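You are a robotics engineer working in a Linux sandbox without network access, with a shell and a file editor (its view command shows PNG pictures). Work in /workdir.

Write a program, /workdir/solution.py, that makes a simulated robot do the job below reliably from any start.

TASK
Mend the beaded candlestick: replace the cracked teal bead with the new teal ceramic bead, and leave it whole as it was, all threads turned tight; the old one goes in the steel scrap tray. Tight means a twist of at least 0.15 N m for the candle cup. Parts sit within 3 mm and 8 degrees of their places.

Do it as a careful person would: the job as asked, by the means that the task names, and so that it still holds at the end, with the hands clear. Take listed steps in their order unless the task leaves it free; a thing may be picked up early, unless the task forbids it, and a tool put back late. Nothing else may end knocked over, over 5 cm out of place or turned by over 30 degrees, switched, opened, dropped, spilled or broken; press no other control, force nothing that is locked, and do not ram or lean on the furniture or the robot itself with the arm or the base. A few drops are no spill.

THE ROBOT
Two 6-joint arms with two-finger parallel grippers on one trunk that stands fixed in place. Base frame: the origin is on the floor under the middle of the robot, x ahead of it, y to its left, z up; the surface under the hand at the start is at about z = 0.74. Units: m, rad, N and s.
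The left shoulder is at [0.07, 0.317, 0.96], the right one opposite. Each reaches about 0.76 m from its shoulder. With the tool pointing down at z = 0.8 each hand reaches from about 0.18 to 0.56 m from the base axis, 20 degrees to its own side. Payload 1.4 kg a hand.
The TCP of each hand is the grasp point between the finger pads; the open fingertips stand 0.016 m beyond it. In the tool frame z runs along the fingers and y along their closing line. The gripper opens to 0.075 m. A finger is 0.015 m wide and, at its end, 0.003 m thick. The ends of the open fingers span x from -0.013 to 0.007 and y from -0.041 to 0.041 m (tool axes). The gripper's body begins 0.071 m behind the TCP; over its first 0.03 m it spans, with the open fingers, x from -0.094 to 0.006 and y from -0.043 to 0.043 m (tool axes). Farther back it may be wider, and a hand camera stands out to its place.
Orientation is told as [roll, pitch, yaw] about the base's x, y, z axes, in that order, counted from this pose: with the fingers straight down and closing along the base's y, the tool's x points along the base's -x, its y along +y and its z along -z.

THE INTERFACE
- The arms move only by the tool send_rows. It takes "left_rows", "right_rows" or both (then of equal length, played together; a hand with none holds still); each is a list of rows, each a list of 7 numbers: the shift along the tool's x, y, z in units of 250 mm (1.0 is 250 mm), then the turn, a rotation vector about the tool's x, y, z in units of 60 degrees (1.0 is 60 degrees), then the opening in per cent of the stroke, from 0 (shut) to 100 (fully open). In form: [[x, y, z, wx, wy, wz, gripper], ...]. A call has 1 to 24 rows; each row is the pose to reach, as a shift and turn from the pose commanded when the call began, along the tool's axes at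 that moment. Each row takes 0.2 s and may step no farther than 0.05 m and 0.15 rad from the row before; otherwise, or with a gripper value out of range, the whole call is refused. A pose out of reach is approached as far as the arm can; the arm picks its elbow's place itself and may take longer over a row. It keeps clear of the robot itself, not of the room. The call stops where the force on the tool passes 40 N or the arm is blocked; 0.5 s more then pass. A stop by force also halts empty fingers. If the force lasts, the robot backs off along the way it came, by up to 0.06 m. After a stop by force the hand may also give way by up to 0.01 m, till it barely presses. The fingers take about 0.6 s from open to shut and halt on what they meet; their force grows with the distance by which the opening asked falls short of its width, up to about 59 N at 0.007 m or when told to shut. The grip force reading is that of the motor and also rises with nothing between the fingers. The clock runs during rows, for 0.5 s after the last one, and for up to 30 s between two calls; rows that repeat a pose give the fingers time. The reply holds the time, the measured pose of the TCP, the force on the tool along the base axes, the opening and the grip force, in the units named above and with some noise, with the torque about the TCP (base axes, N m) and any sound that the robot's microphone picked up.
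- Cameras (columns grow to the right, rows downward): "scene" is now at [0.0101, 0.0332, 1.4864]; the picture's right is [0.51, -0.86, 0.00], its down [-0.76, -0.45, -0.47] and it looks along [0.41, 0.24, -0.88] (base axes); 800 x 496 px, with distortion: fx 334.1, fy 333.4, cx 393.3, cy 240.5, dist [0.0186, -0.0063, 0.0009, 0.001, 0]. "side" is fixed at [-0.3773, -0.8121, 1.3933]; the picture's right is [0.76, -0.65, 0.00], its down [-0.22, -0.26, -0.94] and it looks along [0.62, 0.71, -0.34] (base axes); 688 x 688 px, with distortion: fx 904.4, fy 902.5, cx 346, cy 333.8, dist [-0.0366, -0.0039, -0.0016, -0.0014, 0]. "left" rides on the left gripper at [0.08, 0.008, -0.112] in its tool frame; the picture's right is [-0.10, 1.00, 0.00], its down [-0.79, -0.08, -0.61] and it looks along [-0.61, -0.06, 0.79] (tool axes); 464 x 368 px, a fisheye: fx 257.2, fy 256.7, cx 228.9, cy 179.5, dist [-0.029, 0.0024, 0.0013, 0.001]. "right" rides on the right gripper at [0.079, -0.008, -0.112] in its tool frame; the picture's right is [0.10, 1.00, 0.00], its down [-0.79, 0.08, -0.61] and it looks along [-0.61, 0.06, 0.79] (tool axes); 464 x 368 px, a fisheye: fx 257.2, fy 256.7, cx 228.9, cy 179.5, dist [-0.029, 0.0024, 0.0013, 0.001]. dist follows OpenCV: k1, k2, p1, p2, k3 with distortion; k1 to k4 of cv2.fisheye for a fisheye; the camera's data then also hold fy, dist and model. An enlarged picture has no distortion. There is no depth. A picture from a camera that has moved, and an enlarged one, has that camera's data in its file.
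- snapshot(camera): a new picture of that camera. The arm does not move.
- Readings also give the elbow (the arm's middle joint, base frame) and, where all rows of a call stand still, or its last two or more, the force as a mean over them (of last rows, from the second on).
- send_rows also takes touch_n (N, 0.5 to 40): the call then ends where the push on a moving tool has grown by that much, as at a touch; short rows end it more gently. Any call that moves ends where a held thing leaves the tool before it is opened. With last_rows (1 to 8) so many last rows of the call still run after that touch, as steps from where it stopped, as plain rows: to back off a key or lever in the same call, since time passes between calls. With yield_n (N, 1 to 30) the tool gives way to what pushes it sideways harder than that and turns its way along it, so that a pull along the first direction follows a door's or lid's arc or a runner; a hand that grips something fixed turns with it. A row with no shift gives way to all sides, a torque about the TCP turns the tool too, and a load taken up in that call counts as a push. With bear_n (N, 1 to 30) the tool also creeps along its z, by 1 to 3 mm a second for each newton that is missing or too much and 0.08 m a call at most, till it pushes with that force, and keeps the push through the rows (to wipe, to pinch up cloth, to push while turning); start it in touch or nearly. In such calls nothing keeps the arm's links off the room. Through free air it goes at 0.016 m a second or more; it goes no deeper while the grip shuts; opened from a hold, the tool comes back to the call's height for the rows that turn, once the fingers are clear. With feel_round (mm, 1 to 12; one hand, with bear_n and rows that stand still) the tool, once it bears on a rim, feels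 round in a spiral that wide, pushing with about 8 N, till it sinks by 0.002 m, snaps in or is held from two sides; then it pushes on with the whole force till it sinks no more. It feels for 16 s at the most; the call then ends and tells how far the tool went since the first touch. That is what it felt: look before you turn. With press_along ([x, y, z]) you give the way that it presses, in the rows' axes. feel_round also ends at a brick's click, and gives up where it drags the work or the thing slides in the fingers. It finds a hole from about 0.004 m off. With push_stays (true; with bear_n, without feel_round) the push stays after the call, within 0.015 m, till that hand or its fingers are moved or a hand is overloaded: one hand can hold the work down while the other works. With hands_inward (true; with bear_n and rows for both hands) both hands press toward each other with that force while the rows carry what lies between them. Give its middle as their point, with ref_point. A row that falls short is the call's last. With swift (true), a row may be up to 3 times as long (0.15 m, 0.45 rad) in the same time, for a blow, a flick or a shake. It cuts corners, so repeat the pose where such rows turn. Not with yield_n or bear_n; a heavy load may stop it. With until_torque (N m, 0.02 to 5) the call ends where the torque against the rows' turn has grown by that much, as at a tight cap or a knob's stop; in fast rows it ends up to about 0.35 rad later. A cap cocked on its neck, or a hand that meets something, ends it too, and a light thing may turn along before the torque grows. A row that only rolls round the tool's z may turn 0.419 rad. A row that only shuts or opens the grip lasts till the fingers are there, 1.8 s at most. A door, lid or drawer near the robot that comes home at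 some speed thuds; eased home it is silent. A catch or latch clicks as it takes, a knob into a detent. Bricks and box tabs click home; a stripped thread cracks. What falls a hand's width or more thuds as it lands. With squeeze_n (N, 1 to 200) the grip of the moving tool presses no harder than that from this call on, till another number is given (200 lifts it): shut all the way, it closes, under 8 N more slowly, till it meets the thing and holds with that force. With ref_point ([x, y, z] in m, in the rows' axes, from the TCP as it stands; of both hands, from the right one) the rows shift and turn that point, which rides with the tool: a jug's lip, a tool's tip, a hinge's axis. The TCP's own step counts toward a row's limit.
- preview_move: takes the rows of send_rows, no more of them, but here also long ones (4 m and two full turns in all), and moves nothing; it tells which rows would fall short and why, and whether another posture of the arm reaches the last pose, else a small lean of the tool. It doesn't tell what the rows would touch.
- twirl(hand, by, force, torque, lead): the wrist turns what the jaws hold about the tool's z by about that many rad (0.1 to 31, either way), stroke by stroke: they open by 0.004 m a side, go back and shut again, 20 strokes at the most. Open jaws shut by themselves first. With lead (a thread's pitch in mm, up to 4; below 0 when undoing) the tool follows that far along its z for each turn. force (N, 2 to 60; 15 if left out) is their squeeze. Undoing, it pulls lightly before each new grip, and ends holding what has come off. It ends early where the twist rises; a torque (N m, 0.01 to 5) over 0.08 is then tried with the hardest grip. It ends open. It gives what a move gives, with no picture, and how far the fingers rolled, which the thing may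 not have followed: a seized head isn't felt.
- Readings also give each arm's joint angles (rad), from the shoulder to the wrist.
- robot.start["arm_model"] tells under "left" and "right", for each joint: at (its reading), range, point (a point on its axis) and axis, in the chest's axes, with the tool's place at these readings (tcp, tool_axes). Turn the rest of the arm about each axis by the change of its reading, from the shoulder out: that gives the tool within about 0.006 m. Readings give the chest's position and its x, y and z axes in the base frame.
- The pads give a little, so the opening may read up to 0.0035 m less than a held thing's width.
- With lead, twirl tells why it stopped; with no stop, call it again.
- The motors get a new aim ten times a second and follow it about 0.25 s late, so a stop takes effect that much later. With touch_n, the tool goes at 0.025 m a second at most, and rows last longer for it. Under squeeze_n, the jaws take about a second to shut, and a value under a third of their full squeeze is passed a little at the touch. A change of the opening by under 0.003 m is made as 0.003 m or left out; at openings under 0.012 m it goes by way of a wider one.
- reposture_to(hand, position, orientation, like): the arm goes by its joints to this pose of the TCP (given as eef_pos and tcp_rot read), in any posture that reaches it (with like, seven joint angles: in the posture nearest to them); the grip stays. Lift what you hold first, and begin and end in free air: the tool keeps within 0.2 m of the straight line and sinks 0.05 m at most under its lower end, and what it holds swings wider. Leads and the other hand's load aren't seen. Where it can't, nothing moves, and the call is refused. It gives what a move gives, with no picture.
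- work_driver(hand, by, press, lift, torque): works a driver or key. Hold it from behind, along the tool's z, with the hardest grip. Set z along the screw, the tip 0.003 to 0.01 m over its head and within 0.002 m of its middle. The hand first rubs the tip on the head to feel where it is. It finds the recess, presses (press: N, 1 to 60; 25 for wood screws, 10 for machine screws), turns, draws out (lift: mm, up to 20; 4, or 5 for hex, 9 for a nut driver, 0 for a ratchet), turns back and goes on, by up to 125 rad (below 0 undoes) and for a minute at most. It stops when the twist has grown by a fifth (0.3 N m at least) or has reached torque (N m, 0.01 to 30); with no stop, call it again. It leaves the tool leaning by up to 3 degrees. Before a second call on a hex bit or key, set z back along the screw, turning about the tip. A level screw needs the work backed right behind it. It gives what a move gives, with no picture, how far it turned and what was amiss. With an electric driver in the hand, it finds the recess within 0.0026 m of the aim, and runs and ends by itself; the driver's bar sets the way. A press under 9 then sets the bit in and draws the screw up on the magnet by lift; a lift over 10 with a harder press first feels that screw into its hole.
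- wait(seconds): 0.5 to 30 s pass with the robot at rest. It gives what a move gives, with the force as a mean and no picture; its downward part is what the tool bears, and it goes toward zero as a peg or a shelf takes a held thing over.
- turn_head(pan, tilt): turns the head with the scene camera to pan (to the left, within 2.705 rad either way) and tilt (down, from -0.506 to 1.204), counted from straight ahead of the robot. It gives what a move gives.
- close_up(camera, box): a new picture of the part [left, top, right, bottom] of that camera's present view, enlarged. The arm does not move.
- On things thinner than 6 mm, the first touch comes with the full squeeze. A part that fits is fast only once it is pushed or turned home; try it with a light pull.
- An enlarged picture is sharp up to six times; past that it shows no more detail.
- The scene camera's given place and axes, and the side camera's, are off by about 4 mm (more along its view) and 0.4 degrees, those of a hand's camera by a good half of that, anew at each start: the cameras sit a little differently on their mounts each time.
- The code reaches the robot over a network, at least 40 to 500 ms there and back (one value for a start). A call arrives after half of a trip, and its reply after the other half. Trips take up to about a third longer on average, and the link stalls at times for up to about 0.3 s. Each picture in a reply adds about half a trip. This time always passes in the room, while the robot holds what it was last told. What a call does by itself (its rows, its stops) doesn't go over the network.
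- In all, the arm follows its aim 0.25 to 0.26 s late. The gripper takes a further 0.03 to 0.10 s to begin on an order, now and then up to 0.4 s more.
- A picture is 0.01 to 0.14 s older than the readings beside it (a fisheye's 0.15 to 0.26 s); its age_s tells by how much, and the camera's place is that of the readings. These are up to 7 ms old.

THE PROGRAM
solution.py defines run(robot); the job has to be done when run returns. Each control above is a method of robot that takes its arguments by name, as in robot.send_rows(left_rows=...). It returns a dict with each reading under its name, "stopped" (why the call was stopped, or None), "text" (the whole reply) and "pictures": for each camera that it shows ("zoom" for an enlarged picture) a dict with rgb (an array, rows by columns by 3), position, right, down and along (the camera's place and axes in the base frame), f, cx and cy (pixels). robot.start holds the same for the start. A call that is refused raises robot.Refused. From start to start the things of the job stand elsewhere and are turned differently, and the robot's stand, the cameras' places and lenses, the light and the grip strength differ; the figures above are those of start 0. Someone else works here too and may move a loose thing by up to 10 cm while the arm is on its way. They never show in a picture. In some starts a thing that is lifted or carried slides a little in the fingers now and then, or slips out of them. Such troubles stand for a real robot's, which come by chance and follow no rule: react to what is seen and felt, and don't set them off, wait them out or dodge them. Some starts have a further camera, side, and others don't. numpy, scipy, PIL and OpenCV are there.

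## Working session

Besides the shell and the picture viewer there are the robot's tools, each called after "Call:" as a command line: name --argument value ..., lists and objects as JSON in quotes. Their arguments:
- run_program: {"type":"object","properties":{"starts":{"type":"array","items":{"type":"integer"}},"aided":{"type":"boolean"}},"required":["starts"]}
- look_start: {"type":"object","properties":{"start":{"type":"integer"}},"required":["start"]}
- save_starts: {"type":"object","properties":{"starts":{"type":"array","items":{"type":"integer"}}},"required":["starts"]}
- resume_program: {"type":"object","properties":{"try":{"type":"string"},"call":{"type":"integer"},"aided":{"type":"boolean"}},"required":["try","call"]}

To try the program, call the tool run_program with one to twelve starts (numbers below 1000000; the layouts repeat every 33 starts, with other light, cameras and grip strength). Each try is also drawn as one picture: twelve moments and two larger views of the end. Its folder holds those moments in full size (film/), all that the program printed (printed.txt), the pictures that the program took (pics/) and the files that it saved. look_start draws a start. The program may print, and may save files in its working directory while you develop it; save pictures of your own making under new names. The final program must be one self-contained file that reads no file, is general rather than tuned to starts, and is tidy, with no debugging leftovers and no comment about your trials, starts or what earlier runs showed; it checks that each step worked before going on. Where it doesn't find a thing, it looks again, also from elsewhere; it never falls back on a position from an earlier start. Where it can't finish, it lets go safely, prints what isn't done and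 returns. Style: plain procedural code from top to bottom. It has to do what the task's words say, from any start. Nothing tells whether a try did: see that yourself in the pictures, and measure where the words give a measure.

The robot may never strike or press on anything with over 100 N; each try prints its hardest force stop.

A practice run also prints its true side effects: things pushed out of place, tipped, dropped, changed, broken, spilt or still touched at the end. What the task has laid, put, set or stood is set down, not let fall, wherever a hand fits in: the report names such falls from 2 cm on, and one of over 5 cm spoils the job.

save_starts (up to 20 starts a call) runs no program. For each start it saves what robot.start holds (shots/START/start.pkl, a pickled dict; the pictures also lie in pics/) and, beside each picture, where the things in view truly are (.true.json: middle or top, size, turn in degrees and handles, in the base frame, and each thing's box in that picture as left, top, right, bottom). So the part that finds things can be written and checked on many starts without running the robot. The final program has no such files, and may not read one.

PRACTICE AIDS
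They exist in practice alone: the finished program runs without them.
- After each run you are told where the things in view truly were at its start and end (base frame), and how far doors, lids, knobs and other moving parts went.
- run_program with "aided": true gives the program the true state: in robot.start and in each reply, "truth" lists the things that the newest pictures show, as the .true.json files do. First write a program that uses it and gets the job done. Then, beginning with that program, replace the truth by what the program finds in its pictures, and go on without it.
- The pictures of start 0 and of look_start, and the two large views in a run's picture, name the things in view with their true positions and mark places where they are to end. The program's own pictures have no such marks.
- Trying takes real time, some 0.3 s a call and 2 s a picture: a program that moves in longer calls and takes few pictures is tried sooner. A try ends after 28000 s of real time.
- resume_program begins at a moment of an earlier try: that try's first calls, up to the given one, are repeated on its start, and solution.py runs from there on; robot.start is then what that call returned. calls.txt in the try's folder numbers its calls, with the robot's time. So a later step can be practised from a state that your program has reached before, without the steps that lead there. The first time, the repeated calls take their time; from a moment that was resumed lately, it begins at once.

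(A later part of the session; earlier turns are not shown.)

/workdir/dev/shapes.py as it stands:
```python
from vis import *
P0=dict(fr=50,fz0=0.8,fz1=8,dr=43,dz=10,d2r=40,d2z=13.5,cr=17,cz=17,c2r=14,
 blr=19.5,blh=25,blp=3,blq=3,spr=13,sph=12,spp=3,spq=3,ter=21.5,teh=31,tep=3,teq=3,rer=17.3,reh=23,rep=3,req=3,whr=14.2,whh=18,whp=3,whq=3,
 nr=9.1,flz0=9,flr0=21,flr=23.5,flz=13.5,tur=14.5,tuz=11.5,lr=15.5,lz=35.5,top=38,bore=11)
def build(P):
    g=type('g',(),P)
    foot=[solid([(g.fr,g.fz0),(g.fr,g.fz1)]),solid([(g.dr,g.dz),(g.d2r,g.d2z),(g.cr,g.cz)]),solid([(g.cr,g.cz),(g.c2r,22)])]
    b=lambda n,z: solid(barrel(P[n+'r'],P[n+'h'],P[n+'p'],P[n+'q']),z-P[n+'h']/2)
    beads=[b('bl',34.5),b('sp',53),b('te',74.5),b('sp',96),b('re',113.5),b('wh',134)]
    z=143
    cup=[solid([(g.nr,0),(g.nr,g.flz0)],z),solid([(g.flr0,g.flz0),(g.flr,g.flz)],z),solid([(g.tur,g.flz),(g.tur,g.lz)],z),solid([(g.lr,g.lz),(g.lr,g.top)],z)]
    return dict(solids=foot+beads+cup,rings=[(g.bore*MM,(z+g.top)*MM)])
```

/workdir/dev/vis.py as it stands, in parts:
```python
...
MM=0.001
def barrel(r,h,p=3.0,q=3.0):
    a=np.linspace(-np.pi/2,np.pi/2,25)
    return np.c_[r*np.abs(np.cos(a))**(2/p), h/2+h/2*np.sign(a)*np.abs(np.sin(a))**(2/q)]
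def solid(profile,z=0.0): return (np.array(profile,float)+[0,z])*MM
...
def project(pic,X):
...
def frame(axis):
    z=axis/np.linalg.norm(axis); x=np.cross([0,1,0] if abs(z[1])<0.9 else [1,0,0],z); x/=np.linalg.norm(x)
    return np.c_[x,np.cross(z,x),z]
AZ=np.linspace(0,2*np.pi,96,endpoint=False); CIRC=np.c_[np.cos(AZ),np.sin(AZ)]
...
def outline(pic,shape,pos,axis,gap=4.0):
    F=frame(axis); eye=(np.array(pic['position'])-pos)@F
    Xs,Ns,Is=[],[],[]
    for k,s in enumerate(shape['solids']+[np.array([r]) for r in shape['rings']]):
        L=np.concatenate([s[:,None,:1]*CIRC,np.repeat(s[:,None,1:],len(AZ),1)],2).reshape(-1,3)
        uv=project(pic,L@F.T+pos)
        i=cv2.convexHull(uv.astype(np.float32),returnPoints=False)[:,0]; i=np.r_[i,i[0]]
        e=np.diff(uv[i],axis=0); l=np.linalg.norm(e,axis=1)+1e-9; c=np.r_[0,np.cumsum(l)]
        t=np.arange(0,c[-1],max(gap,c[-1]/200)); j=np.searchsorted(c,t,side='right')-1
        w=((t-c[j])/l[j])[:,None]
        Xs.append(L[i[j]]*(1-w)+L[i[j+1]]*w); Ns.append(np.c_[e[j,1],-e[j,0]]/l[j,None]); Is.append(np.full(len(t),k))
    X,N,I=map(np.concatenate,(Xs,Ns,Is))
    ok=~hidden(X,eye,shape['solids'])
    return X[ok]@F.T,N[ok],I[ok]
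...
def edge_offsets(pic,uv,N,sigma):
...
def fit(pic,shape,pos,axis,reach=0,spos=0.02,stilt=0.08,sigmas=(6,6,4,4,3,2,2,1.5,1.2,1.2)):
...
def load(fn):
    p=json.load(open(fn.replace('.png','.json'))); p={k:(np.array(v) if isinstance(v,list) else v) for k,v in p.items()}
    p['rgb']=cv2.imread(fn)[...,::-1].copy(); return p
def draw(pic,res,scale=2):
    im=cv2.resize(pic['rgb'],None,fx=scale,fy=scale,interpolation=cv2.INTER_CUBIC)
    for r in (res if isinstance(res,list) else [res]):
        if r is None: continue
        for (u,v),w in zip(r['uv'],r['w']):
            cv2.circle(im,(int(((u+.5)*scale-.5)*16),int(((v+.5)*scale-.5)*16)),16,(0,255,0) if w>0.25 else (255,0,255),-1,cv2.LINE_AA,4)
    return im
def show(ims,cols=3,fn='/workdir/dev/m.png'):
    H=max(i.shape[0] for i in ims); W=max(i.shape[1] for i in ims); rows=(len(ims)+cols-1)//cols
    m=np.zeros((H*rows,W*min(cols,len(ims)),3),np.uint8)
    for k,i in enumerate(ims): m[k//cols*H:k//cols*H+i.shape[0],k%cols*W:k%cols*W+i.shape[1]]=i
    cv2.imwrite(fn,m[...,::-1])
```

Call:
run_program --starts '[4,6,2]' --aided true

```text
start 4: the program ran to its end; ended at 112 s after 114 calls; force stops 0; side effects: none; picture: runs/005_start4/film.png
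truly, at the start (base frame, m): candlestick foot middle [0.335, 0.139, 0.817], turned -107.0 degrees; blue ceramic bead middle [0.335, 0.139, 0.774], turned -107.0 degrees; brass spacer middle [0.335, 0.139, 0.793], turned -107.0 degrees; teal ceramic bead middle [0.31, 0.318, 0.755], turned -15.0 degrees; brass spacer middle [0.335, 0.139, 0.836], turned -107.0 degrees; red melon bead middle [0.335, 0.139, 0.853], turned -107.0 degrees; white ceramic bead middle [0.335, 0.139, 0.874], turned -107.0 degrees; candle cup middle [0.335, 0.139, 0.902], turned -107.0 degrees; cracked teal bead middle [0.335, 0.139, 0.814], turned -107.0 degrees; w scrap tray top [0.44, -0.05, 0.744], turned -90.0 degrees; steel scrap tray middle [0.44, -0.05, 0.75], turned -90.0 degrees; leaflet middle [0.647, 0.215, 0.873], turned -96.0 degrees; pack of steel rods middle [0.825, -0.23, 0.77], turned -87.0 degrees
truly, at the end (base frame, m): candlestick foot middle [0.335, 0.139, 0.817], turned -107.0 degrees; blue ceramic bead middle [0.335, 0.139, 0.774], turned -107.0 degrees; brass spacer middle [0.335, 0.139, 0.793], turned -107.0 degrees; teal ceramic bead middle [0.31, 0.318, 0.755], turned -15.0 degrees; brass spacer middle [0.335, 0.139, 0.836], turned -107.0 degrees; red melon bead middle [0.335, 0.139, 0.853], turned -107.0 degrees; white ceramic bead middle [0.335, 0.139, 0.874], turned -107.0 degrees; candle cup middle [0.335, 0.139, 0.902], turned -107.0 degrees; cracked teal bead middle [0.335, 0.139, 0.814], turned -107.0 degrees; w scrap tray top [0.44, -0.05, 0.744], turned -90.0 degrees; steel scrap tray middle [0.44, -0.05, 0.75], turned -90.0 degrees; leaflet middle [0.647, 0.215, 0.873], turned -96.0 degrees; pack of steel rods middle [0.825, -0.23, 0.77], turned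 -87.0 degrees
5] F [-1.8, 0.6, -1.6] T [-0.02, -0.01, 0.01] gap 0.075 0.1 stop None
69 rnd t 62.2 [0.2994, 0.1486, 0.962] [-0.117, -0.194, 0.675] F [1.8, -1.4, 0.8] T [0.02, 0.0, -0.05] gap 0.075 0.0 stop None
72 rnd t 65.1 [0.2744, 0.1569, 0.9578] [-0.133, -0.15, -0.194] F [0.7, 0.3, 0.2] T [0.01, 0.03, -0.02] gap 0.075 0.1 stop None
75 rnd t 67.1 [0.331, 0.153, 0.9968] [-0.178, -0.162, -0.145] F [-1.6, 0.2, -2.0] T [-0.01, -0.02, -0.02] gap 0.075 0.0 stop None
77 rnd t 70.6 [0.3266, 0.1894, 0.9599] [-0.161, -0.11, -1.436] F [-2.0, 1.3, 0.1] T [-0.05, 0.0, 0.0] gap 0.075 0.0 stop None
80 rnd t 75.0 [0.3049, 0.1224, 0.9932] [-0.178, 0.017, 0.384] F [1.3, 0.5, 0.0] T [0.0, -0.01, -0.03] gap 0.075 0.1 stop None
83 rnd t 77.3 [0.3046, 0.1367, 0.983] [0.107, -0.403, 0.319] F [0.5, -0.5, 0.7] T [0.0, 0.01, -0.02] gap 0.075 0.0 stop None
86 rnd t 79.2 [0.3326, 0.1492, 1.0036] [0.047, -0.178, 0.502] F [-1.4, 0.7, -1.1] T [0.0, 0.0, 0.01] gap 0.075 0.0 stop None
89 rnd t 81.8 [0.3366, 0.1144, 0.9641] [0.124, -0.047, -0.117] F [-1.5, 0.9, -0.2] T [0.0, 0.0, -0.03] gap 0.075 0.1 stop None
91 rnd t 84.5 [0.3182, 0.1263, 0.9773] [0.091, -0.096, -0.853] F [1.6, -2.2, 0.5] T [-0.01, -0.01, 0.01] gap 0.075 0.0 stop None
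93 rnd t 87.1 [0.3439, 0.1816, 0.9898] [-0.066, -0.309, -1.548] F [-1.9, -0.4, -0.8] T [0.0, 0.0, 0.01] gap 0.075 0.0 stop None
96 rnd t 91.5 [0.3371, 0.1184, 0.9586] [0.08, -0.199, 0.26] F [-1.3, 1.8, -0.5] T [0.0, 0.01, 0.01] gap 0.075 0.0 stop None
98 rnd t 95.4 [0.3339, 0.149, 0.9812] [-0.126, -0.093, -1.147] F [-1.4, 0.8, -1.0] T [0.04, 0.02, 0.0] gap 0.075 0.1 stop None
101 rnd t 98.2 [0.3166, 0.149, 0.965] [-0.178, -0.071, -0.303] F [0.9, -1.0, 0.8] T [0.02, 0.02, -0.02] gap 0.075 0.0 stop None
103 rnd t 100.9 [0.3296, 0.1849, 0.9973] [0.094, -0.346, -1.1] F [1.9, -1.8, 1.4] T [0.0, 0.0, 0.01] gap 0.075 0.1 stop None
106 rnd t 103.7 [0.2975, 0.1579, 0.9627] [-0.202, -0.107, -0.278] F [-0.8, -0.6, -0.1] T [0.01, -0.04, 0.01] gap 0.075 0.1 stop None
108 rnd t 105.6 [0.2955, 0.1558, 0.9764] [-0.157, -0.351, -0.476] F [1.1, -1.0, 1.2] T [0.02, 0.03, 0.02] gap 0.075 0.1 stop None
110 rnd t 107.8 [0.3044, 0.1854, 1.0014] [-0.183, -0.468, -1.019] F [-1.8, -0.1, -1.0] T [0.0, 0.04, 0.03] gap 0.075 0.1 stop None
112 rnd t 109.7 [0.3205, 0.1663, 1.0073] [-0.239, -0.145, -0.803] F [1.1, -0.2, 0.9] T [-0.04, -0.01, 0.0] gap 0.075 0.1 stop None
114 rnd t 111.5 [0.3442, 0.1574, 0.986] [-0.236, -0.077, -1.208] F [-2.1, 1.7, -1.0] T [-0.01, -0.01, 0.05] gap 0.075 0.0 stop None

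start 6: the program ran to its end; ended at 119 s after 121 calls; force stops 0; side effects: none; picture: runs/005_start6/film.png
truly, at the start (base frame, m): candlestick foot middle [0.411, 0.102, 0.817], turned -101.0 degrees; blue ceramic bead middle [0.411, 0.102, 0.774], turned -101.0 degrees; brass spacer middle [0.411, 0.102, 0.793], turned -101.0 degrees; teal ceramic bead middle [0.304, 0.103, 0.755], turned 142.0 degrees; brass spacer middle [0.411, 0.102, 0.836], turned -101.0 degrees; red melon bead middle [0.411, 0.102, 0.853], turned -101.0 degrees; white ceramic bead middle [0.411, 0.102, 0.874], turned -101.0 degrees; candle cup middle [0.411, 0.102, 0.902], turned -101.0 degrees; cracked teal bead middle [0.411, 0.102, 0.814], turned -101.0 degrees; w scrap tray top [0.44, -0.15, 0.744], turned -90.0 degrees; steel scrap tray middle [0.44, -0.15, 0.75], turned -90.0 degrees; leaflet middle [0.69, 0.171, 0.873], turned -86.0 degrees
truly, at the end (base frame, m): candlestick foot middle [0.411, 0.102, 0.817], turned -101.0 degrees; blue ceramic bead middle [0.411, 0.102, 0.774], turned -101.0 degrees; brass spacer middle [0.411, 0.102, 0.793], turned -101.0 degrees; teal ceramic bead middle [0.304, 0.103, 0.755], turned 142.0 degrees; brass spacer middle [0.411, 0.102, 0.836], turned -101.0 degrees; red melon bead middle [0.411, 0.102, 0.853], turned -101.0 degrees; white ceramic bead middle [0.411, 0.102, 0.874], turned -101.0 degrees; candle cup middle [0.411, 0.102, 0.902], turned -101.0 degrees; cracked teal bead middle [0.411, 0.102, 0.814], turned -101.0 degrees; w scrap tray top [0.44, -0.15, 0.744], turned -90.0 degrees; steel scrap tray middle [0.44, -0.15, 0.75], turned -90.0 degrees; leaflet middle [0.69, 0.171, 0.873], turned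 -86.0 degrees
.01, -0.03, 0.02] gap 0.0749 0.1 stop None
75 rnd t 67.9 [0.3754, 0.1111, 0.96] [-0.112, -0.195, 0.694] F [1.9, -0.5, 0.3] T [-0.03, 0.04, 0.0] gap 0.0749 0.2 stop None
78 rnd t 70.8 [0.35, 0.1198, 0.9593] [-0.139, -0.154, -0.182] F [1.4, -1.0, 0.5] T [0.02, -0.02, 0.03] gap 0.0749 0.0 stop None
80 rnd t 72.9 [0.4057, 0.1162, 0.9972] [-0.173, -0.164, -0.134] F [-0.6, -0.7, -0.9] T [0.06, 0.05, 0.01] gap 0.0749 0.0 stop None
83 rnd t 76.3 [0.4037, 0.1512, 0.9588] [-0.159, -0.11, -1.417] F [1.7, -0.3, 1.0] T [-0.01, 0.0, 0.02] gap 0.0749 0.1 stop None
86 rnd t 81.1 [0.3811, 0.0851, 0.9939] [-0.179, 0.026, 0.403] F [1.6, -0.3, 1.5] T [-0.04, -0.04, 0.0] gap 0.0749 0.0 stop None
88 rnd t 83.6 [0.38, 0.0994, 0.9812] [0.115, -0.409, 0.333] F [1.8, -1.4, 0.6] T [0.01, 0.01, 0.0] gap 0.0749 0.0 stop None
90 rnd t 85.6 [0.4096, 0.1116, 1.0035] [0.038, -0.174, 0.512] F [4.7, -2.1, 1.9] T [0.02, 0.04, -0.06] gap 0.0749 0.1 stop None
92 rnd t 87.1 [0.4095, 0.1018, 0.9898] [0.073, -0.145, 0.311] F [0.8, -0.7, 0.7] T [0.01, -0.05, 0.01] gap 0.0749 0.1 stop None
95 rnd t 90.3 [0.3947, 0.0882, 0.9771] [0.087, -0.096, -0.841] F [2.9, -1.1, 0.8] T [0.02, 0.0, -0.01] gap 0.0749 0.0 stop None
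98 rnd t 93.4 [0.419, 0.1444, 0.9895] [-0.066, -0.304, -1.531] F [1.4, -0.1, -0.1] T [0.0, 0.02, 0.01] gap 0.0749 0.1 stop None
100 rnd t 98.1 [0.4137, 0.0809, 0.9604] [0.079, -0.197, 0.281] F [3.8, -2.5, 0.6] T [-0.01, 0.05, 0.01] gap 0.0749 0.1 stop None
103 rnd t 102.0 [0.4077, 0.113, 0.9765] [-0.126, -0.098, -1.129] F [2.7, -2.4, 0.2] T [0.0, -0.03, -0.02] gap 0.0749 0.0 stop None
105 rnd t 105.1 [0.3934, 0.111, 0.9684] [-0.171, -0.066, -0.293] F [2.4, -0.5, 1.3] T [-0.01, 0.01, -0.03] gap 0.0749 0.1 stop None
108 rnd t 107.8 [0.4059, 0.1476, 0.9972] [0.096, -0.342, -1.082] F [0.6, -1.1, 0.6] T [0.02, 0.04, 0.03] gap 0.0749 0.0 stop None
111 rnd t 111.0 [0.3716, 0.1214, 0.9649] [-0.211, -0.114, -0.256] F [-1.8, 0.4, -0.3] T [0.02, -0.01, 0.0] gap 0.0749 0.0 stop None
113 rnd t 113.1 [0.3725, 0.1182, 0.9747] [-0.155, -0.351, -0.468] F [2.3, -0.2, 1.3] T [-0.02, 0.02, -0.04] gap 0.0749 0.0 stop None
115 rnd t 115.4 [0.3796, 0.147, 1.0006] [-0.181, -0.468, -1.002] F [-0.3, -1.3, -0.3] T [0.0, 0.02, 0.03] gap 0.0749 0.1 stop None
118 rnd t 117.5 [0.3946, 0.1304, 1.0066] [-0.241, -0.157, -0.792] F [-0.6, 0.1, 1.1] T [0.0, 0.02, -0.02] gap 0.0749 0.1 stop None
121 rnd t 118.7 [0.3958, 0.1291, 1.0042] [-0.239, -0.154, -0.808] F [-3.3, 1.9, -1.7] T [0.0, 0.02, 0.01] gap 0.0749 0.2 stop None

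start 2: the program ran to its end; ended at 116 s after 132 calls; force stops 0; side effects: none; picture: runs/005_start2/film.png
truly, at the start (base frame, m): candlestick foot middle [0.41, 0.248, 0.817], turned -114.0 degrees; blue ceramic bead middle [0.41, 0.248, 0.774], turned -114.0 degrees; brass spacer middle [0.41, 0.248, 0.793], turned -114.0 degrees; teal ceramic bead middle [0.45, 0.106, 0.755], turned -110.0 degrees; brass spacer middle [0.41, 0.248, 0.836], turned -114.0 degrees; red melon bead middle [0.41, 0.248, 0.853], turned -114.0 degrees; white ceramic bead middle [0.41, 0.248, 0.874], turned -114.0 degrees; candle cup middle [0.41, 0.248, 0.902], turned -114.0 degrees; cracked teal bead middle [0.41, 0.248, 0.814], turned -114.0 degrees; w scrap tray top [0.54, -0.1, 0.744], turned -90.0 degrees; steel scrap tray middle [0.54, -0.1, 0.75], turned -90.0 degrees
truly, at the end (base frame, m): candlestick foot middle [0.41, 0.248, 0.817], turned -114.0 degrees; blue ceramic bead middle [0.41, 0.248, 0.774], turned -114.0 degrees; brass spacer middle [0.41, 0.248, 0.793], turned -114.0 degrees; teal ceramic bead middle [0.45, 0.106, 0.755], turned -110.0 degrees; brass spacer middle [0.41, 0.248, 0.836], turned -114.0 degrees; red melon bead middle [0.41, 0.248, 0.853], turned -114.0 degrees; white ceramic bead middle [0.41, 0.248, 0.874], turned -114.0 degrees; candle cup middle [0.41, 0.248, 0.902], turned -114.0 degrees; cracked teal bead middle [0.41, 0.248, 0.814], turned -114.0 degrees; w scrap tray top [0.54, -0.1, 0.744], turned -90.0 degrees; steel scrap tray middle [0.54, -0.1, 0.75], turned -90.0 degrees; leaflet middle [0.686, 0.282, 0.873], turned -83.0 degrees
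03] gap 0.0749 0.0 stop None
79 rnd t 65.0 [0.3792, 0.2488, 0.9618] [-0.115, -0.192, 1.063] F [0.7, -0.2, 0.5] T [-0.03, -0.03, -0.02] gap 0.0749 0.1 stop None
82 rnd t 67.8 [0.3457, 0.2505, 0.9578] [-0.138, -0.152, 0.188] F [-1.0, 0.3, -1.3] T [0.01, -0.01, 0.02] gap 0.0749 0.0 stop None
85 rnd t 69.7 [0.4006, 0.2523, 0.9961] [-0.177, -0.163, 0.232] F [-2.4, -0.4, -0.6] T [0.03, 0.0, 0.0] gap 0.0749 0.1 stop None
88 rnd t 73.3 [0.3892, 0.2974, 0.9597] [-0.16, -0.11, -1.054] F [1.5, -0.2, -0.4] T [-0.02, 0.01, -0.01] gap 0.0749 0.0 stop None
91 rnd t 77.8 [0.3795, 0.2244, 0.9948] [-0.178, 0.026, 0.77] F [-1.3, 0.5, -0.8] T [-0.01, 0.0, -0.02] gap 0.0749 0.0 stop None
94 rnd t 80.2 [0.3898, 0.2311, 0.9821] [0.114, -0.408, 0.703] F [0.4, -0.6, 1.0] T [0.03, 0.01, -0.03] gap 0.0749 0.1 stop None
96 rnd t 82.2 [0.413, 0.2555, 1.0026] [0.042, -0.181, 0.88] F [-3.3, 0.8, -1.5] T [0.02, 0.0, 0.03] gap 0.0749 0.1 stop None
99 rnd t 84.6 [0.414, 0.2209, 0.9652] [0.124, -0.043, 0.268] F [0.1, 1.3, 0.5] T [0.03, -0.03, 0.01] gap 0.0749 0.0 stop None
102 rnd t 87.4 [0.3914, 0.2286, 0.9775] [0.094, -0.1, -0.478] F [2.9, -0.8, 0.7] T [0.01, -0.01, 0.02] gap 0.0749 0.0 stop None
105 rnd t 90.1 [0.4015, 0.2891, 0.9897] [-0.068, -0.307, -1.159] F [-1.7, -0.5, -1.6] T [0.03, -0.01, -0.04] gap 0.0749 0.0 stop None
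108 rnd t 94.7 [0.4175, 0.2211, 0.9601] [0.08, -0.192, 0.646] F [-2.9, 0.6, -0.4] T [-0.02, -0.02, -0.03] gap 0.0749 0.1 stop None
111 rnd t 98.6 [0.4032, 0.2574, 0.9794] [-0.126, -0.092, -0.768] F [-4.8, -0.5, -2.4] T [-0.03, -0.06, 0.0] gap 0.0749 0.1 stop None
114 rnd t 101.6 [0.3874, 0.2512, 0.9662] [-0.175, -0.079, 0.077] F [2.6, -0.8, 0.0] T [0.0, 0.0, -0.01] gap 0.0749 0.1 stop None
117 rnd t 104.3 [0.3934, 0.2824, 0.9961] [0.1, -0.34, -0.724] F [2.1, -0.6, 0.5] T [0.02, -0.01, 0.01] gap 0.0749 0.1 stop None
120 rnd t 107.3 [0.3655, 0.2576, 0.9625] [-0.21, -0.105, 0.112] F [0.5, -0.8, -0.4] T [0.03, 0.03, 0.03] gap 0.0749 0.1 stop None
123 rnd t 109.3 [0.363, 0.2476, 0.9774] [-0.161, -0.353, -0.094] F [2.4, -0.4, 0.7] T [0.01, 0.04, 0.0] gap 0.0749 0.1 stop None
126 rnd t 111.6 [0.362, 0.2839, 1.0017] [-0.178, -0.461, -0.642] F [-1.9, -0.3, -1.6] T [0.03, -0.01, 0.01] gap 0.0749 0.0 stop None
129 rnd t 113.8 [0.3839, 0.2672, 1.0069] [-0.244, -0.147, -0.419] F [-1.9, 0.4, -0.9] T [-0.02, -0.02, -0.01] gap 0.0749 0.1 stop None
132 rnd t 115.4 [0.399, 0.2675, 0.9942] [-0.239, -0.105, -0.658] F [-3.1, -1.1, -1.1] T [-0.01, -0.04, -0.02] gap 0.0749 0.1 stop None
```

```bash
cd /workdir/dev; cat > t2.py <<'E'
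from shapes import *
import pickle,glob
from scipy.spatial import cKDTree
pics=[]
for s in (4,6,2):
    D=pickle.load(open(f'../runs/005_start{s}/data.pkl','rb'))
    for d in D['data'][0:17:6]+D['data'][17::4]:
        if d['stick'] is not None: pics.append((d['stick'],D['c'][:2]))
for fn in ['001','007','008','009','010','011','016','017','018','019']: pics.append((load(f'../runs/004_start0/pics/{fn}_zoom.png'),(0.467,0.384)))
for fn in ['007','062']: pics.append((load(f'../runs/003_start1/pics/{fn}_zoom.png'),(0.382,0.231)))
P=dict(P0); P.update(tep=3.4,teq=3.4,blp=3.4,blq=3.4,rep=3.4,req=3.4,whp=3.2,whq=3.2,flz0=11,tur=14.3,flr0=22,lz=36)
poses=[]
for k,(p,c) in enumerate(pics):
    n=len(pics)-k
    init=([*c,0.74],[0,0,1])
    if n in(10,9,8,7): init=(poses[len(pics)-11]['pos'],poses[len(pics)-11]['axis'])
    if n in(5,4,3): init=(poses[len(pics)-6]['pos'],poses[len(pics)-6]['axis'])
    poses.append(fit(p,build(P),*init,70 if n not in (10,9,8,7,5,4,3) else 0,sigmas=(10,10,8,6,6,4,4,3,2,2,1.5,1.2,1.2)))
print([round(r['score'],2) for r in poses])
keys=[k for k in P if k not in('tuz','top','c2r')]
for it,sg in enumerate((3,2,2,1.5,1.2,1.2,1)):
    S=build(P); A=np.zeros((len(keys),)*2); B=np.zeros(len(keys)); Ss=[build({**P,k:P[k]+0.05}) for k in keys]
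    for n,((p,c),r) in enumerate(zip(pics,poses)):
        r=poses[n]=fit(p,S,r['pos'],r['axis'],sigmas=(sg,sg))
        if r['score']<0.35: continue
        X,N,I,uv=r['X'],r['N'],r['I'],project(p,r['X']+r['pos']); F=frame(r['axis']); e=1e-5
        d,w=edge_offsets(p,uv,N,sg)
        Jp=np.stack([((project(p,X+r['pos']+e*m)-uv)*N).sum(1)/e for m in (*np.eye(3),np.cross(F[:,0],X),np.cross(F[:,1],X))],1)
        def sup(S,i,m):
            s=(S['solids']+[np.array([q]) for q in S['rings']])[i]
            L=np.concatenate([s[:,None,:1]*CIRC,np.repeat(s[:,None,1:],len(AZ),1)],2).reshape(-1,3)
            return (project(p,L@F.T+r['pos'])@N[m].T).max(0)
        Js=np.zeros((len(X),len(keys)))
        al=lambda S:S['solids']+[np.array([q]) for q in S['rings']]
        for j,S2 in enumerate(Ss):
            for i,(a,b) in enumerate(zip(al(S),al(S2))):
                m=I==i
                if m.any() and not np.array_equal(a,b): Js[m,j]=(sup(S2,i,m)-sup(S,i,m))/0.05
        k=w/(1+(d/(0.7*sg))**2)
        Hpp=Jp.T@(Jp*k[:,None])+np.eye(5)*1e2; Hps=Jp.T@(Js*k[:,None])
        A+=Js.T@(Js*k[:,None])-Hps.T@np.linalg.solve(Hpp,Hps); B+=Js.T@(k*d)-Hps.T@np.linalg.solve(Hpp,Jp.T@(k*d))
    lam=np.array([3000 if k in('fr',) else 300 if k in('teh','blh','sph','reh','whh') else 3 for k in keys]); pr=np.array([P0[k]-P[k] for k in keys])
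    st=np.linalg.solve(A+np.diag(lam),B+lam*pr)
    for k,v in zip(keys,st): P[k]+=v
    print(it,np.mean([r['score'] for r in poses]))
print({k:round(float(v),2) for k,v in P.items()})
print([round(r['score'],2) for r in poses])
pickle.dump(P,open('P1.pkl','wb'))
show([draw(pics[k][0],poses[k],1.5) if k!=-12 else draw(pics[k][0],poses[k],1) for k in (0,4,13,-12,-7,-1)])
E
time python3 t2.py
```

```text
[0.67, 0.63, 0.63, 0.63, 0.64, 0.63, 0.63, 0.64, 0.65, 0.67, 0.67, 0.63, 0.64, 0.65, 0.65, 0.63, 0.63, 0.63, 0.6, 0.56, 0.59, 0.61, 0.6, 0.56, 0.6, 0.6, 0.61, 0.48, 0.59, 0.48, 0.5, 0.47, 0.51, 0.51, 0.33, 0.49, 0.39, 0.61, 0.49]
0 0.7037234305769632Traceback (most recent call last):
  File "/workdir/dev/t2.py", line 24, in <module>
    r=poses[n]=fit(p,S,r['pos'],r['axis'],sigmas=(sg,sg))
               ~~~^^^^^^^^^^^^^^^^^^^^^^^^^^^^^^^^^^^^^^^
  File "/workdir/dev/vis.py", line 90, in fit
    X,N,I=outline(pic,shape,pos,axis); uv=project(pic,X+pos); ok=usable(pic,uv)
          ~~~~~~~^^^^^^^^^^^^^^^^^^^^
  File "/workdir/dev/vis.py", line 40, in outline
    w=((t-c[j])/l[j])[:,None]
                ~^^^
IndexError: index 98 is out of bounds for axis 0 with size 98

real	0m16.215s
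user	0m17.567s
sys	0m0.639s
```

View /workdir/dev/m.png

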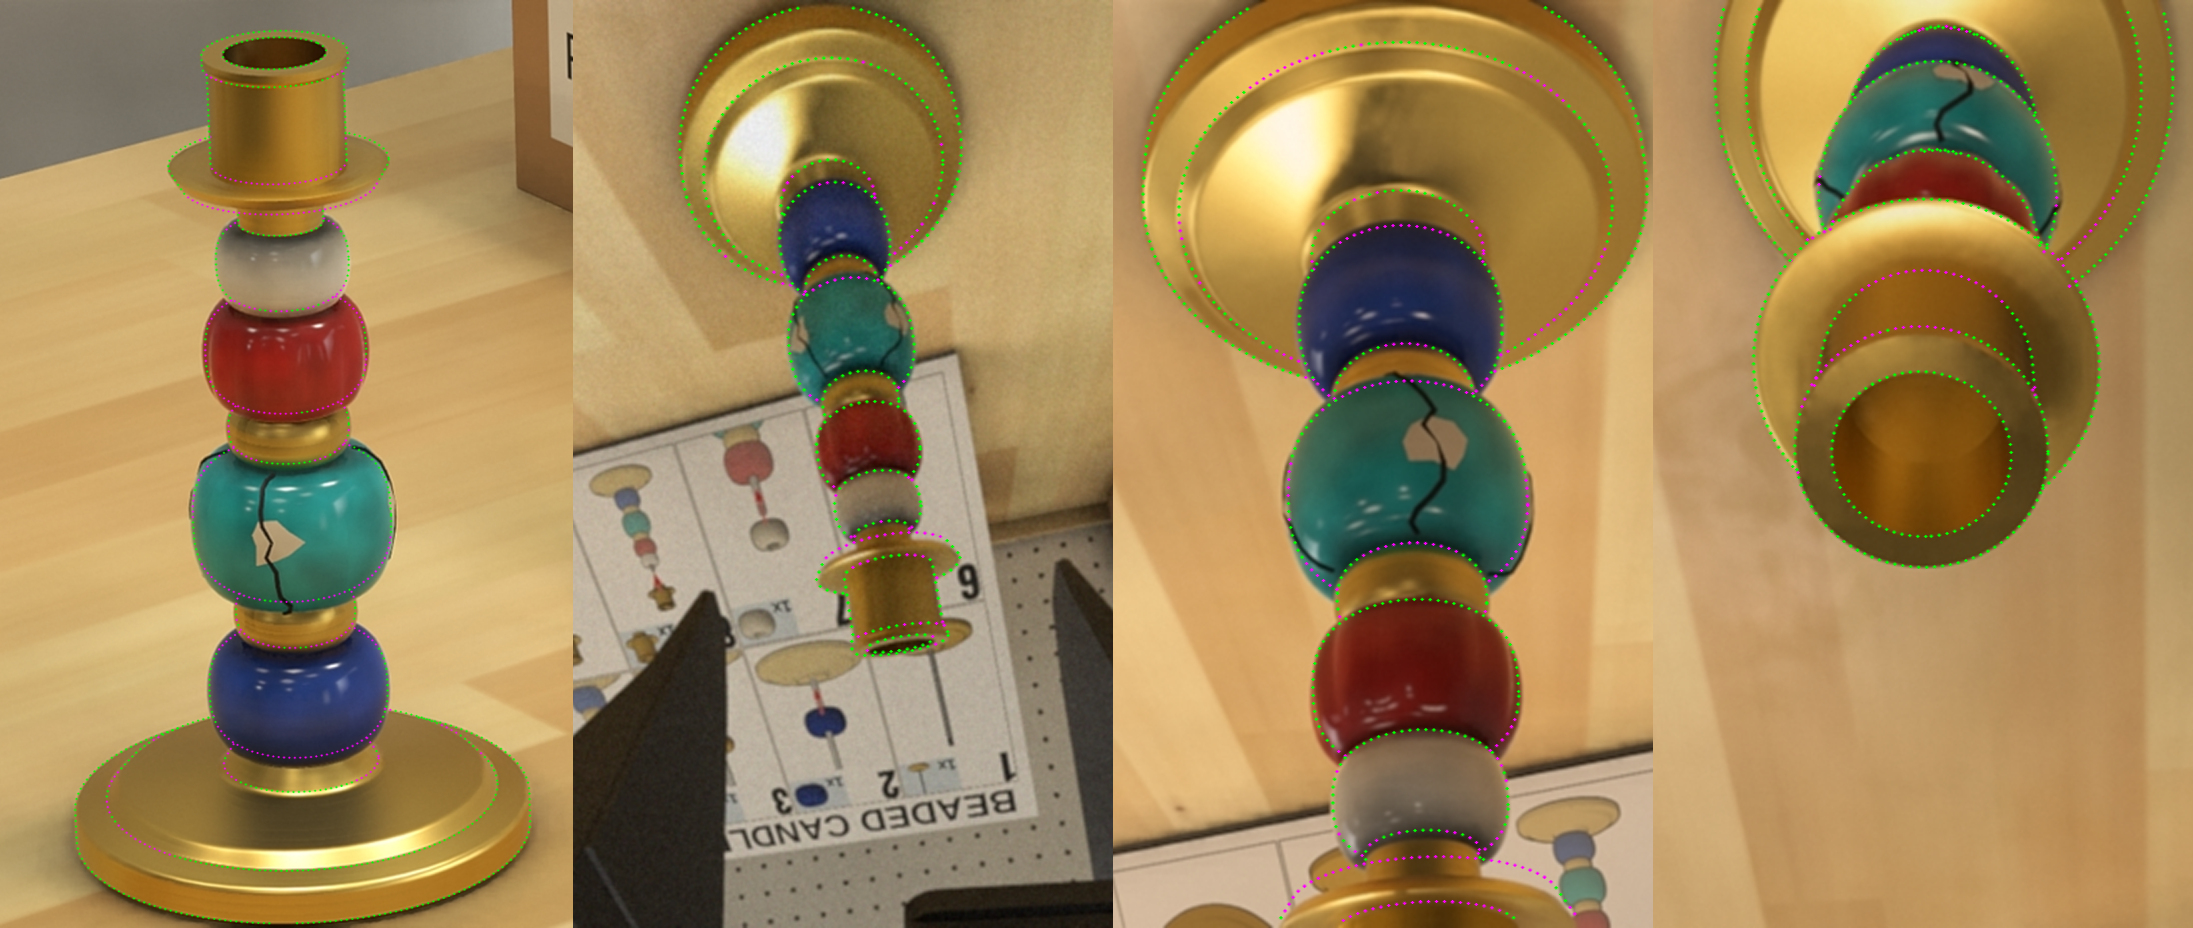

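```bash
cd /workdir/dev; sed -i "s/t=np.arange(0,c\[-1\],max(gap,c\[-1\]\/200))/t=np.arange(0,c[-1]-1e-3,max(gap,c[-1]\/200))/" vis.py; sed -i 's/solid(\[(g.tur,g.flz),(g.tur,g.lz)\],z)/solid([(g.tur,10.5),(g.tur,37)],z)/; s/solid(\[(g.nr,0),(g.nr,g.flz0)\],z)/solid([(g.nr,0),(g.nr,12)],z)/' shapes.py; sed -i 's/,1.5) if k!=-12 else draw(pics\[k\]\[0\],poses\[k\],1)/,1.25) if k!=-12 else draw(pics[k][0],poses[k],0.84)/' t2.py; time python3 t2.py
```

```text
[0.69, 0.65, 0.65, 0.65, 0.65, 0.64, 0.65, 0.65, 0.66, 0.7, 0.69, 0.66, 0.65, 0.67, 0.66, 0.64, 0.64, 0.65, 0.62, 0.58, 0.61, 0.63, 0.61, 0.57, 0.62, 0.62, 0.63, 0.5, 0.6, 0.49, 0.5, 0.51, 0.55, 0.52, 0.33, 0.49, 0.41, 0.64, 0.5]
0 0.7179154521507944
1 0.7020999144332222
2 0.7112289931054775
3 0.6906785617594844
4 0.6685207540982993
5 0.6698872488261288
6 0.6486244363813943
{'fr': 49.93, 'fz0': 1.52, 'fz1': 8.04, 'dr': 43.06, 'dz': 11.2, 'd2r': 39.83, 'd2z': 13.46, 'cr': 18.05, 'cz': 18.11, 'c2r': 14.0, 'blr': 19.76, 'blh': 25.06, 'blp': 6.61, 'blq': 2.08, 'spr': 13.37, 'sph': 12.03, 'spp': 3.96, 'spq': 2.71, 'ter': 21.68, 'teh': 31.06, 'tep': 6.2, 'teq': 2.71, 'rer': 17.62, 'reh': 23.07, 'rep': 6.53, 'req': 2.33, 'whr': 14.16, 'whh': 18.03, 'whp': 5.15, 'whq': 3.71, 'nr': 8.89, 'flz0': 10.54, 'flr0': 21.79, 'flr': 23.49, 'flz': 13.01, 'tur': 14.42, 'tuz': 11.5, 'lr': 15.47, 'lz': 36.05, 'top': 38.0, 'bore': 10.9}
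[0.7, 0.68, 0.67, 0.7, 0.7, 0.69, 0.67, 0.69, 0.68, 0.7, 0.71, 0.66, 0.7, 0.72, 0.71, 0.67, 0.68, 0.67, 0.65, 0.6, 0.61, 0.67, 0.65, 0.61, 0.64, 0.66, 0.67, 0.65, 0.61, 0.59, 0.61, 0.67, 0.69, 0.53, 0.51, 0.58, 0.48, 0.64, 0.61]
real	0m26.013s
user	0m32.317s
sys	0m0.536s
```

View /workdir/dev/m.png

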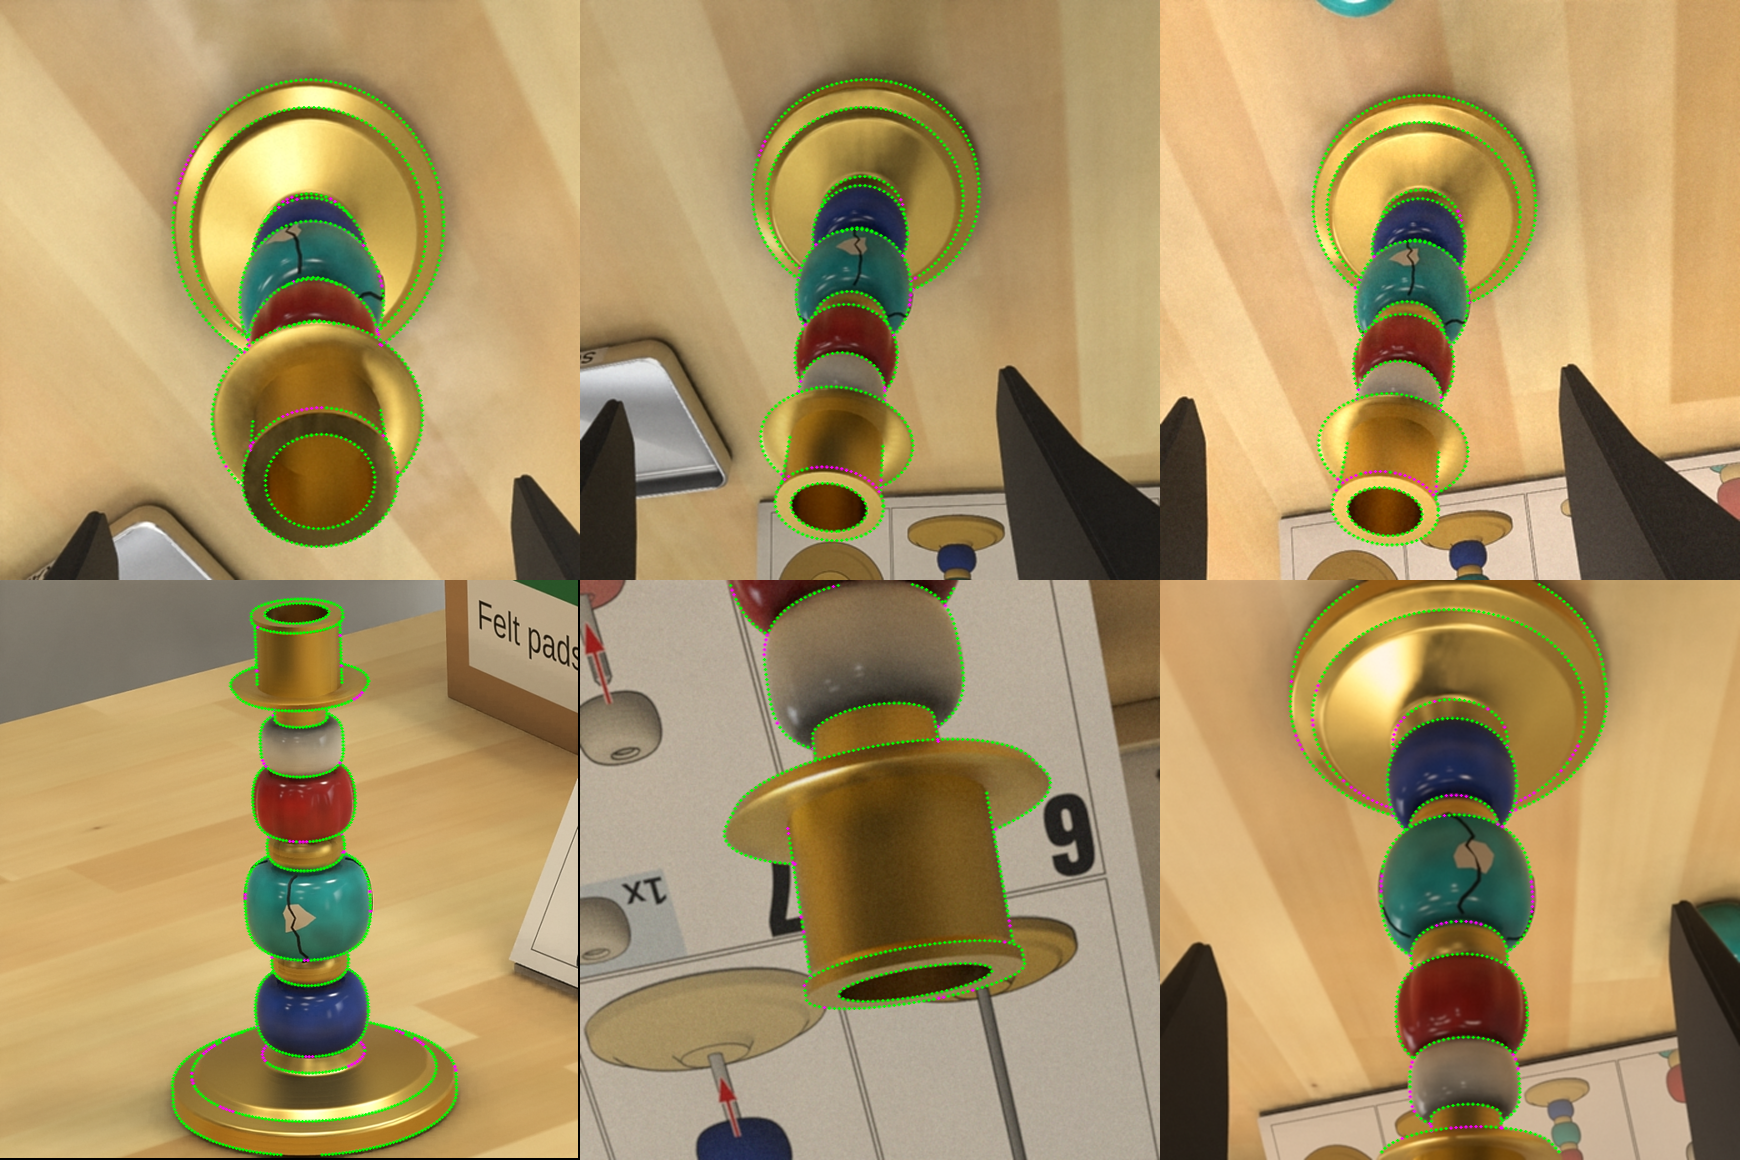

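```bash
cd /workdir/dev; cat > t3.py <<'E'
from shapes import *
import pickle
P=pickle.load(open('P1.pkl','rb')); S=build(P)
bead=dict(solids=[solid(barrel(21.6,31,6.2,2.6))],rings=[(3.7*MM,29.7*MM)])
for s in (4,6,2):
    D=pickle.load(open(f'../runs/005_start{s}/data.pkl','rb')); out=[]
    for d in D['data']:
        r=fit(d['stick'],S,[*D['c'][:2],0.74],[0,0,1],70,sigmas=(10,10,8,6,6,4,4,3,2,2,1.5,1.2,1.2))
        rb=None
        if d['bead'] is not None:
            rb=fit(d['bead'],bead,np.r_[D['nb'][:2]-D['c'][:2],0]+r['pos'],r['axis'],100,stilt=0.002)
        keep=lambda r: None if r is None else {k:r[k] for k in('pos','axis','score','sd','H','F')}
        out.append(dict(tag=d['tag'],st=d['st'],stick=keep(r),bead=keep(rb),cam={k:d['stick'][k] for k in('position','right','down','along')}))
        if d['tag']!='rnd' : print(s,d['tag'],np.round((r['pos']+r['axis']*0.17-[*D['c'][:2],0.91])*1000,1),np.round(np.degrees(r['axis'][:2]),2),'%.2f'%r['score'], '' if rb is None else (np.round((rb['pos']-[*D['nb'][:2],0.74])*1000,1),round(rb['score'],2)))
    pickle.dump(dict(out=out,c=D['c'],nb=D['nb'],start={k:v for k,v in D['start'].items() if k!='pictures'}),open(f'fit{s}.pkl','wb'))
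E
time python3 t3.py
```

```text
4 yaw0.0 [3.8 3.7 3.2] [ 0.76 -0.12] 0.72 
4 yaw0.4 [2.8 4.3 3. ] [ 0.82 -0.14] 0.71 (array([0.3, 4.5, 5. ]), 0.77)
4 yaw0.8 [2.2 4.5 2.8] [ 0.83 -0.17] 0.71 (array([-0.2,  4.5,  5.1]), 0.77)
4 yaw1.2 [0.9 4.3 2.9] [ 0.92 -0.16] 0.69 (array([-1.5,  4.3,  5.3]), 0.73)
4 yaw1.6 [-0.7  3.6  2.2] [ 1.04 -0.19] 0.69 (array([-2.7,  3.3,  4.9]), 0.32)
4 yaw1.2 [0.2 3.7 2.8] [ 0.96 -0.17] 0.67 (array([-1.7,  3.7,  5.4]), 0.73)
4 yaw0.8 [1.5 3.6 2.8] [ 0.88 -0.19] 0.69 (array([-0.3,  3.9,  5.1]), 0.76)
4 yaw0.4 [2.5 3.4 2.9] [ 0.84 -0.18] 0.72 (array([0.7, 3.8, 5.1]), 0.78)
4 yaw0.0 [2.8 2.  3.3] [ 0.79 -0.11] 0.72 
4 yaw-0.4 [3.2 1.6 3.2] [ 0.7  -0.11] 0.70 
4 yaw-0.8 [2.6 0.6 2.9] [ 0.77 -0.1 ] 0.69 
4 yaw-1.2 [2.3 0.  2.3] [ 0.84 -0.17] 0.68 
4 yaw-1.6 [ 1.3 -0.3  2.3] [ 0.87 -0.14] 0.68 
4 yaw-1.2 [2.9 1.4 2.3] [ 0.84 -0.16] 0.67 
4 yaw-0.8 [3.2 1.4 3.1] [ 0.74 -0.1 ] 0.71 
4 yaw-0.4 [3.4 2.5 3.3] [ 0.77 -0.08] 0.70 
4 yaw0.0 [3.4 3.5 3.2] [ 0.76 -0.17] 0.71 
6 yaw0.0 [ 4.  -2.7 -0.7] [0.27 1.15] 0.72 (array([ 1.9, -2.2,  1.6]), 0.77)
6 yaw0.4 [ 3.7 -1.2 -0.2] [0.43 1.21] 0.72 
6 yaw0.8 [ 3.6 -0.4  0.2] [0.36 1.19] 0.73 
6 yaw1.2 [2.8 0.2 0.4] [0.39 1.24] 0.69 (array([ 1.5, -0.1,  1.5]), 0.74)
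6 yaw1.6 [2.  0.5 0.3] [0.39 1.24] 0.70 (array([0.9, 0.4, 1.2]), 0.77)
6 yaw1.2 [ 1.8 -1.   0.1] [0.47 1.21] 0.69 (array([ 0.3, -0.7,  1.4]), 0.76)
6 yaw0.8 [ 2.5 -1.5 -0.3] [0.47 1.19] 0.72 
6 yaw0.4 [ 2.8 -2.9 -0.2] [0.53 1.2 ] 0.72 
6 yaw0.0 [ 2.3 -3.9 -0.5] [0.49 1.18] 0.72 (array([ 1. , -2.6,  1.7]), 0.77)
6 yaw-0.4 [ 2.1 -5.  -0.4] [0.45 1.27] 0.73 (array([ 0.5, -4.4,  0.1]), 0.79)
6 yaw-0.8 [ 1.  -5.7 -0.7] [0.52 1.24] 0.70 (array([-0.6, -5.1, -0. ]), 0.78)
6 yaw-1.2 [ 0.3 -6.  -0.8] [0.52 1.26] 0.70 (array([-1.2, -5.5,  0.4]), 0.77)
6 yaw-1.6 [-0.8 -6.  -0.8] [0.51 1.26] 0.69 (array([-2.3, -5.5,  0.5]), 0.75)
6 yaw-1.2 [ 1.  -4.3 -1.4] [0.57 1.21] 0.69 (array([-0.5, -4.2,  0. ]), 0.78)
6 yaw-0.8 [ 1.3 -4.8 -0.8] [0.54 1.2 ] 0.71 (array([-0.5, -4.3, -0.1]), 0.78)
6 yaw-0.4 [ 3.  -3.2 -0.4] [0.46 1.24] 0.72 (array([ 1.7, -3. ,  0.5]), 0.78)
6 yaw0.0 [ 3.5 -2.3 -0.5] [0.52 1.19] 0.72 (array([ 2. , -1.7,  1.8]), 0.78)
2 yaw0.0 [-0.2 -1.8 -1. ] [1.83 0.69] 0.66 (array([-8.6, -4.6,  0.4]), 0.67)
2 yaw0.4 [ 0.1 -2.2 -0.9] [1.82 0.84] 0.65 (array([-8.1, -5.9,  0.3]), 0.73)
2 yaw0.8 [ 0.7 -2.3 -0.8] [1.61 0.9 ] 0.63 (array([-6.9, -6. ,  0.9]), 0.72)
2 yaw1.2 [ 1.4 -2.  -1.1] [1.55 0.95] 0.65 (array([-6. , -6. ,  0.9]), 0.75)
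2 yaw1.6 [ 1.4 -2.5 -1.6] [1.46 0.91] 0.63 
2 yaw1.2 [ 1.2 -3.8 -1.5] [1.58 0.94] 0.64 (array([-7.2, -7.9,  0.6]), 0.76)
2 yaw0.8 [ 0.3 -4.1 -1.2] [1.71 0.95] 0.63 (array([-8.3, -8.1,  0.6]), 0.74)
2 yaw0.4 [-0.1 -3.6 -0.6] [1.77 0.84] 0.64 (array([-8.7, -7.2,  0.7]), 0.71)
2 yaw0.0 [-0.4 -3.3 -0.8] [1.84 0.72] 0.67 (array([-9.5, -6.3,  1. ]), 0.67)
2 yaw-0.4 [-1.  -2.8 -1.4] [1.89 0.54] 0.67 (array([-10. ,  -5.5,  -0.7]), 0.54)
2 yaw-0.8 [-1.  -0.5 -1.6] [1.9  0.45] 0.67 (array([-9.5, -1.9,  0.1]), 0.65)
2 yaw-1.2 [-1.2 -1.3 -2.3] [1.91 0.25] 0.63 (array([-10.1,  -2.7,  -1.4]), 0.59)
2 yaw-1.6 [-1.2 -0.9 -2.7] [1.79 0.2 ] 0.64 (array([-9.7, -2. , -1.6]), 0.61)
2 yaw-1.2 [-1.3  0.2 -2.5] [1.93 0.3 ] 0.62 (array([-9.5, -1.2, -1.6]), 0.59)
2 yaw-0.8 [-1.  -1.7 -1.8] [1.69 0.4 ] 0.68 (array([-10.1,  -3.2,  -0.3]), 0.66)
2 yaw-0.4 [-0.6 -1.5 -1.3] [1.87 0.59] 0.68 (array([-8.8, -4.6, -1.4]), 0.54)
2 yaw0.0 [-0.5 -2.2 -0.9] [1.85 0.69] 0.65 (array([-9. , -5.2,  0.5]), 0.67)
real	0m34.602s
user	0m34.268s
sys	0m0.805s
```

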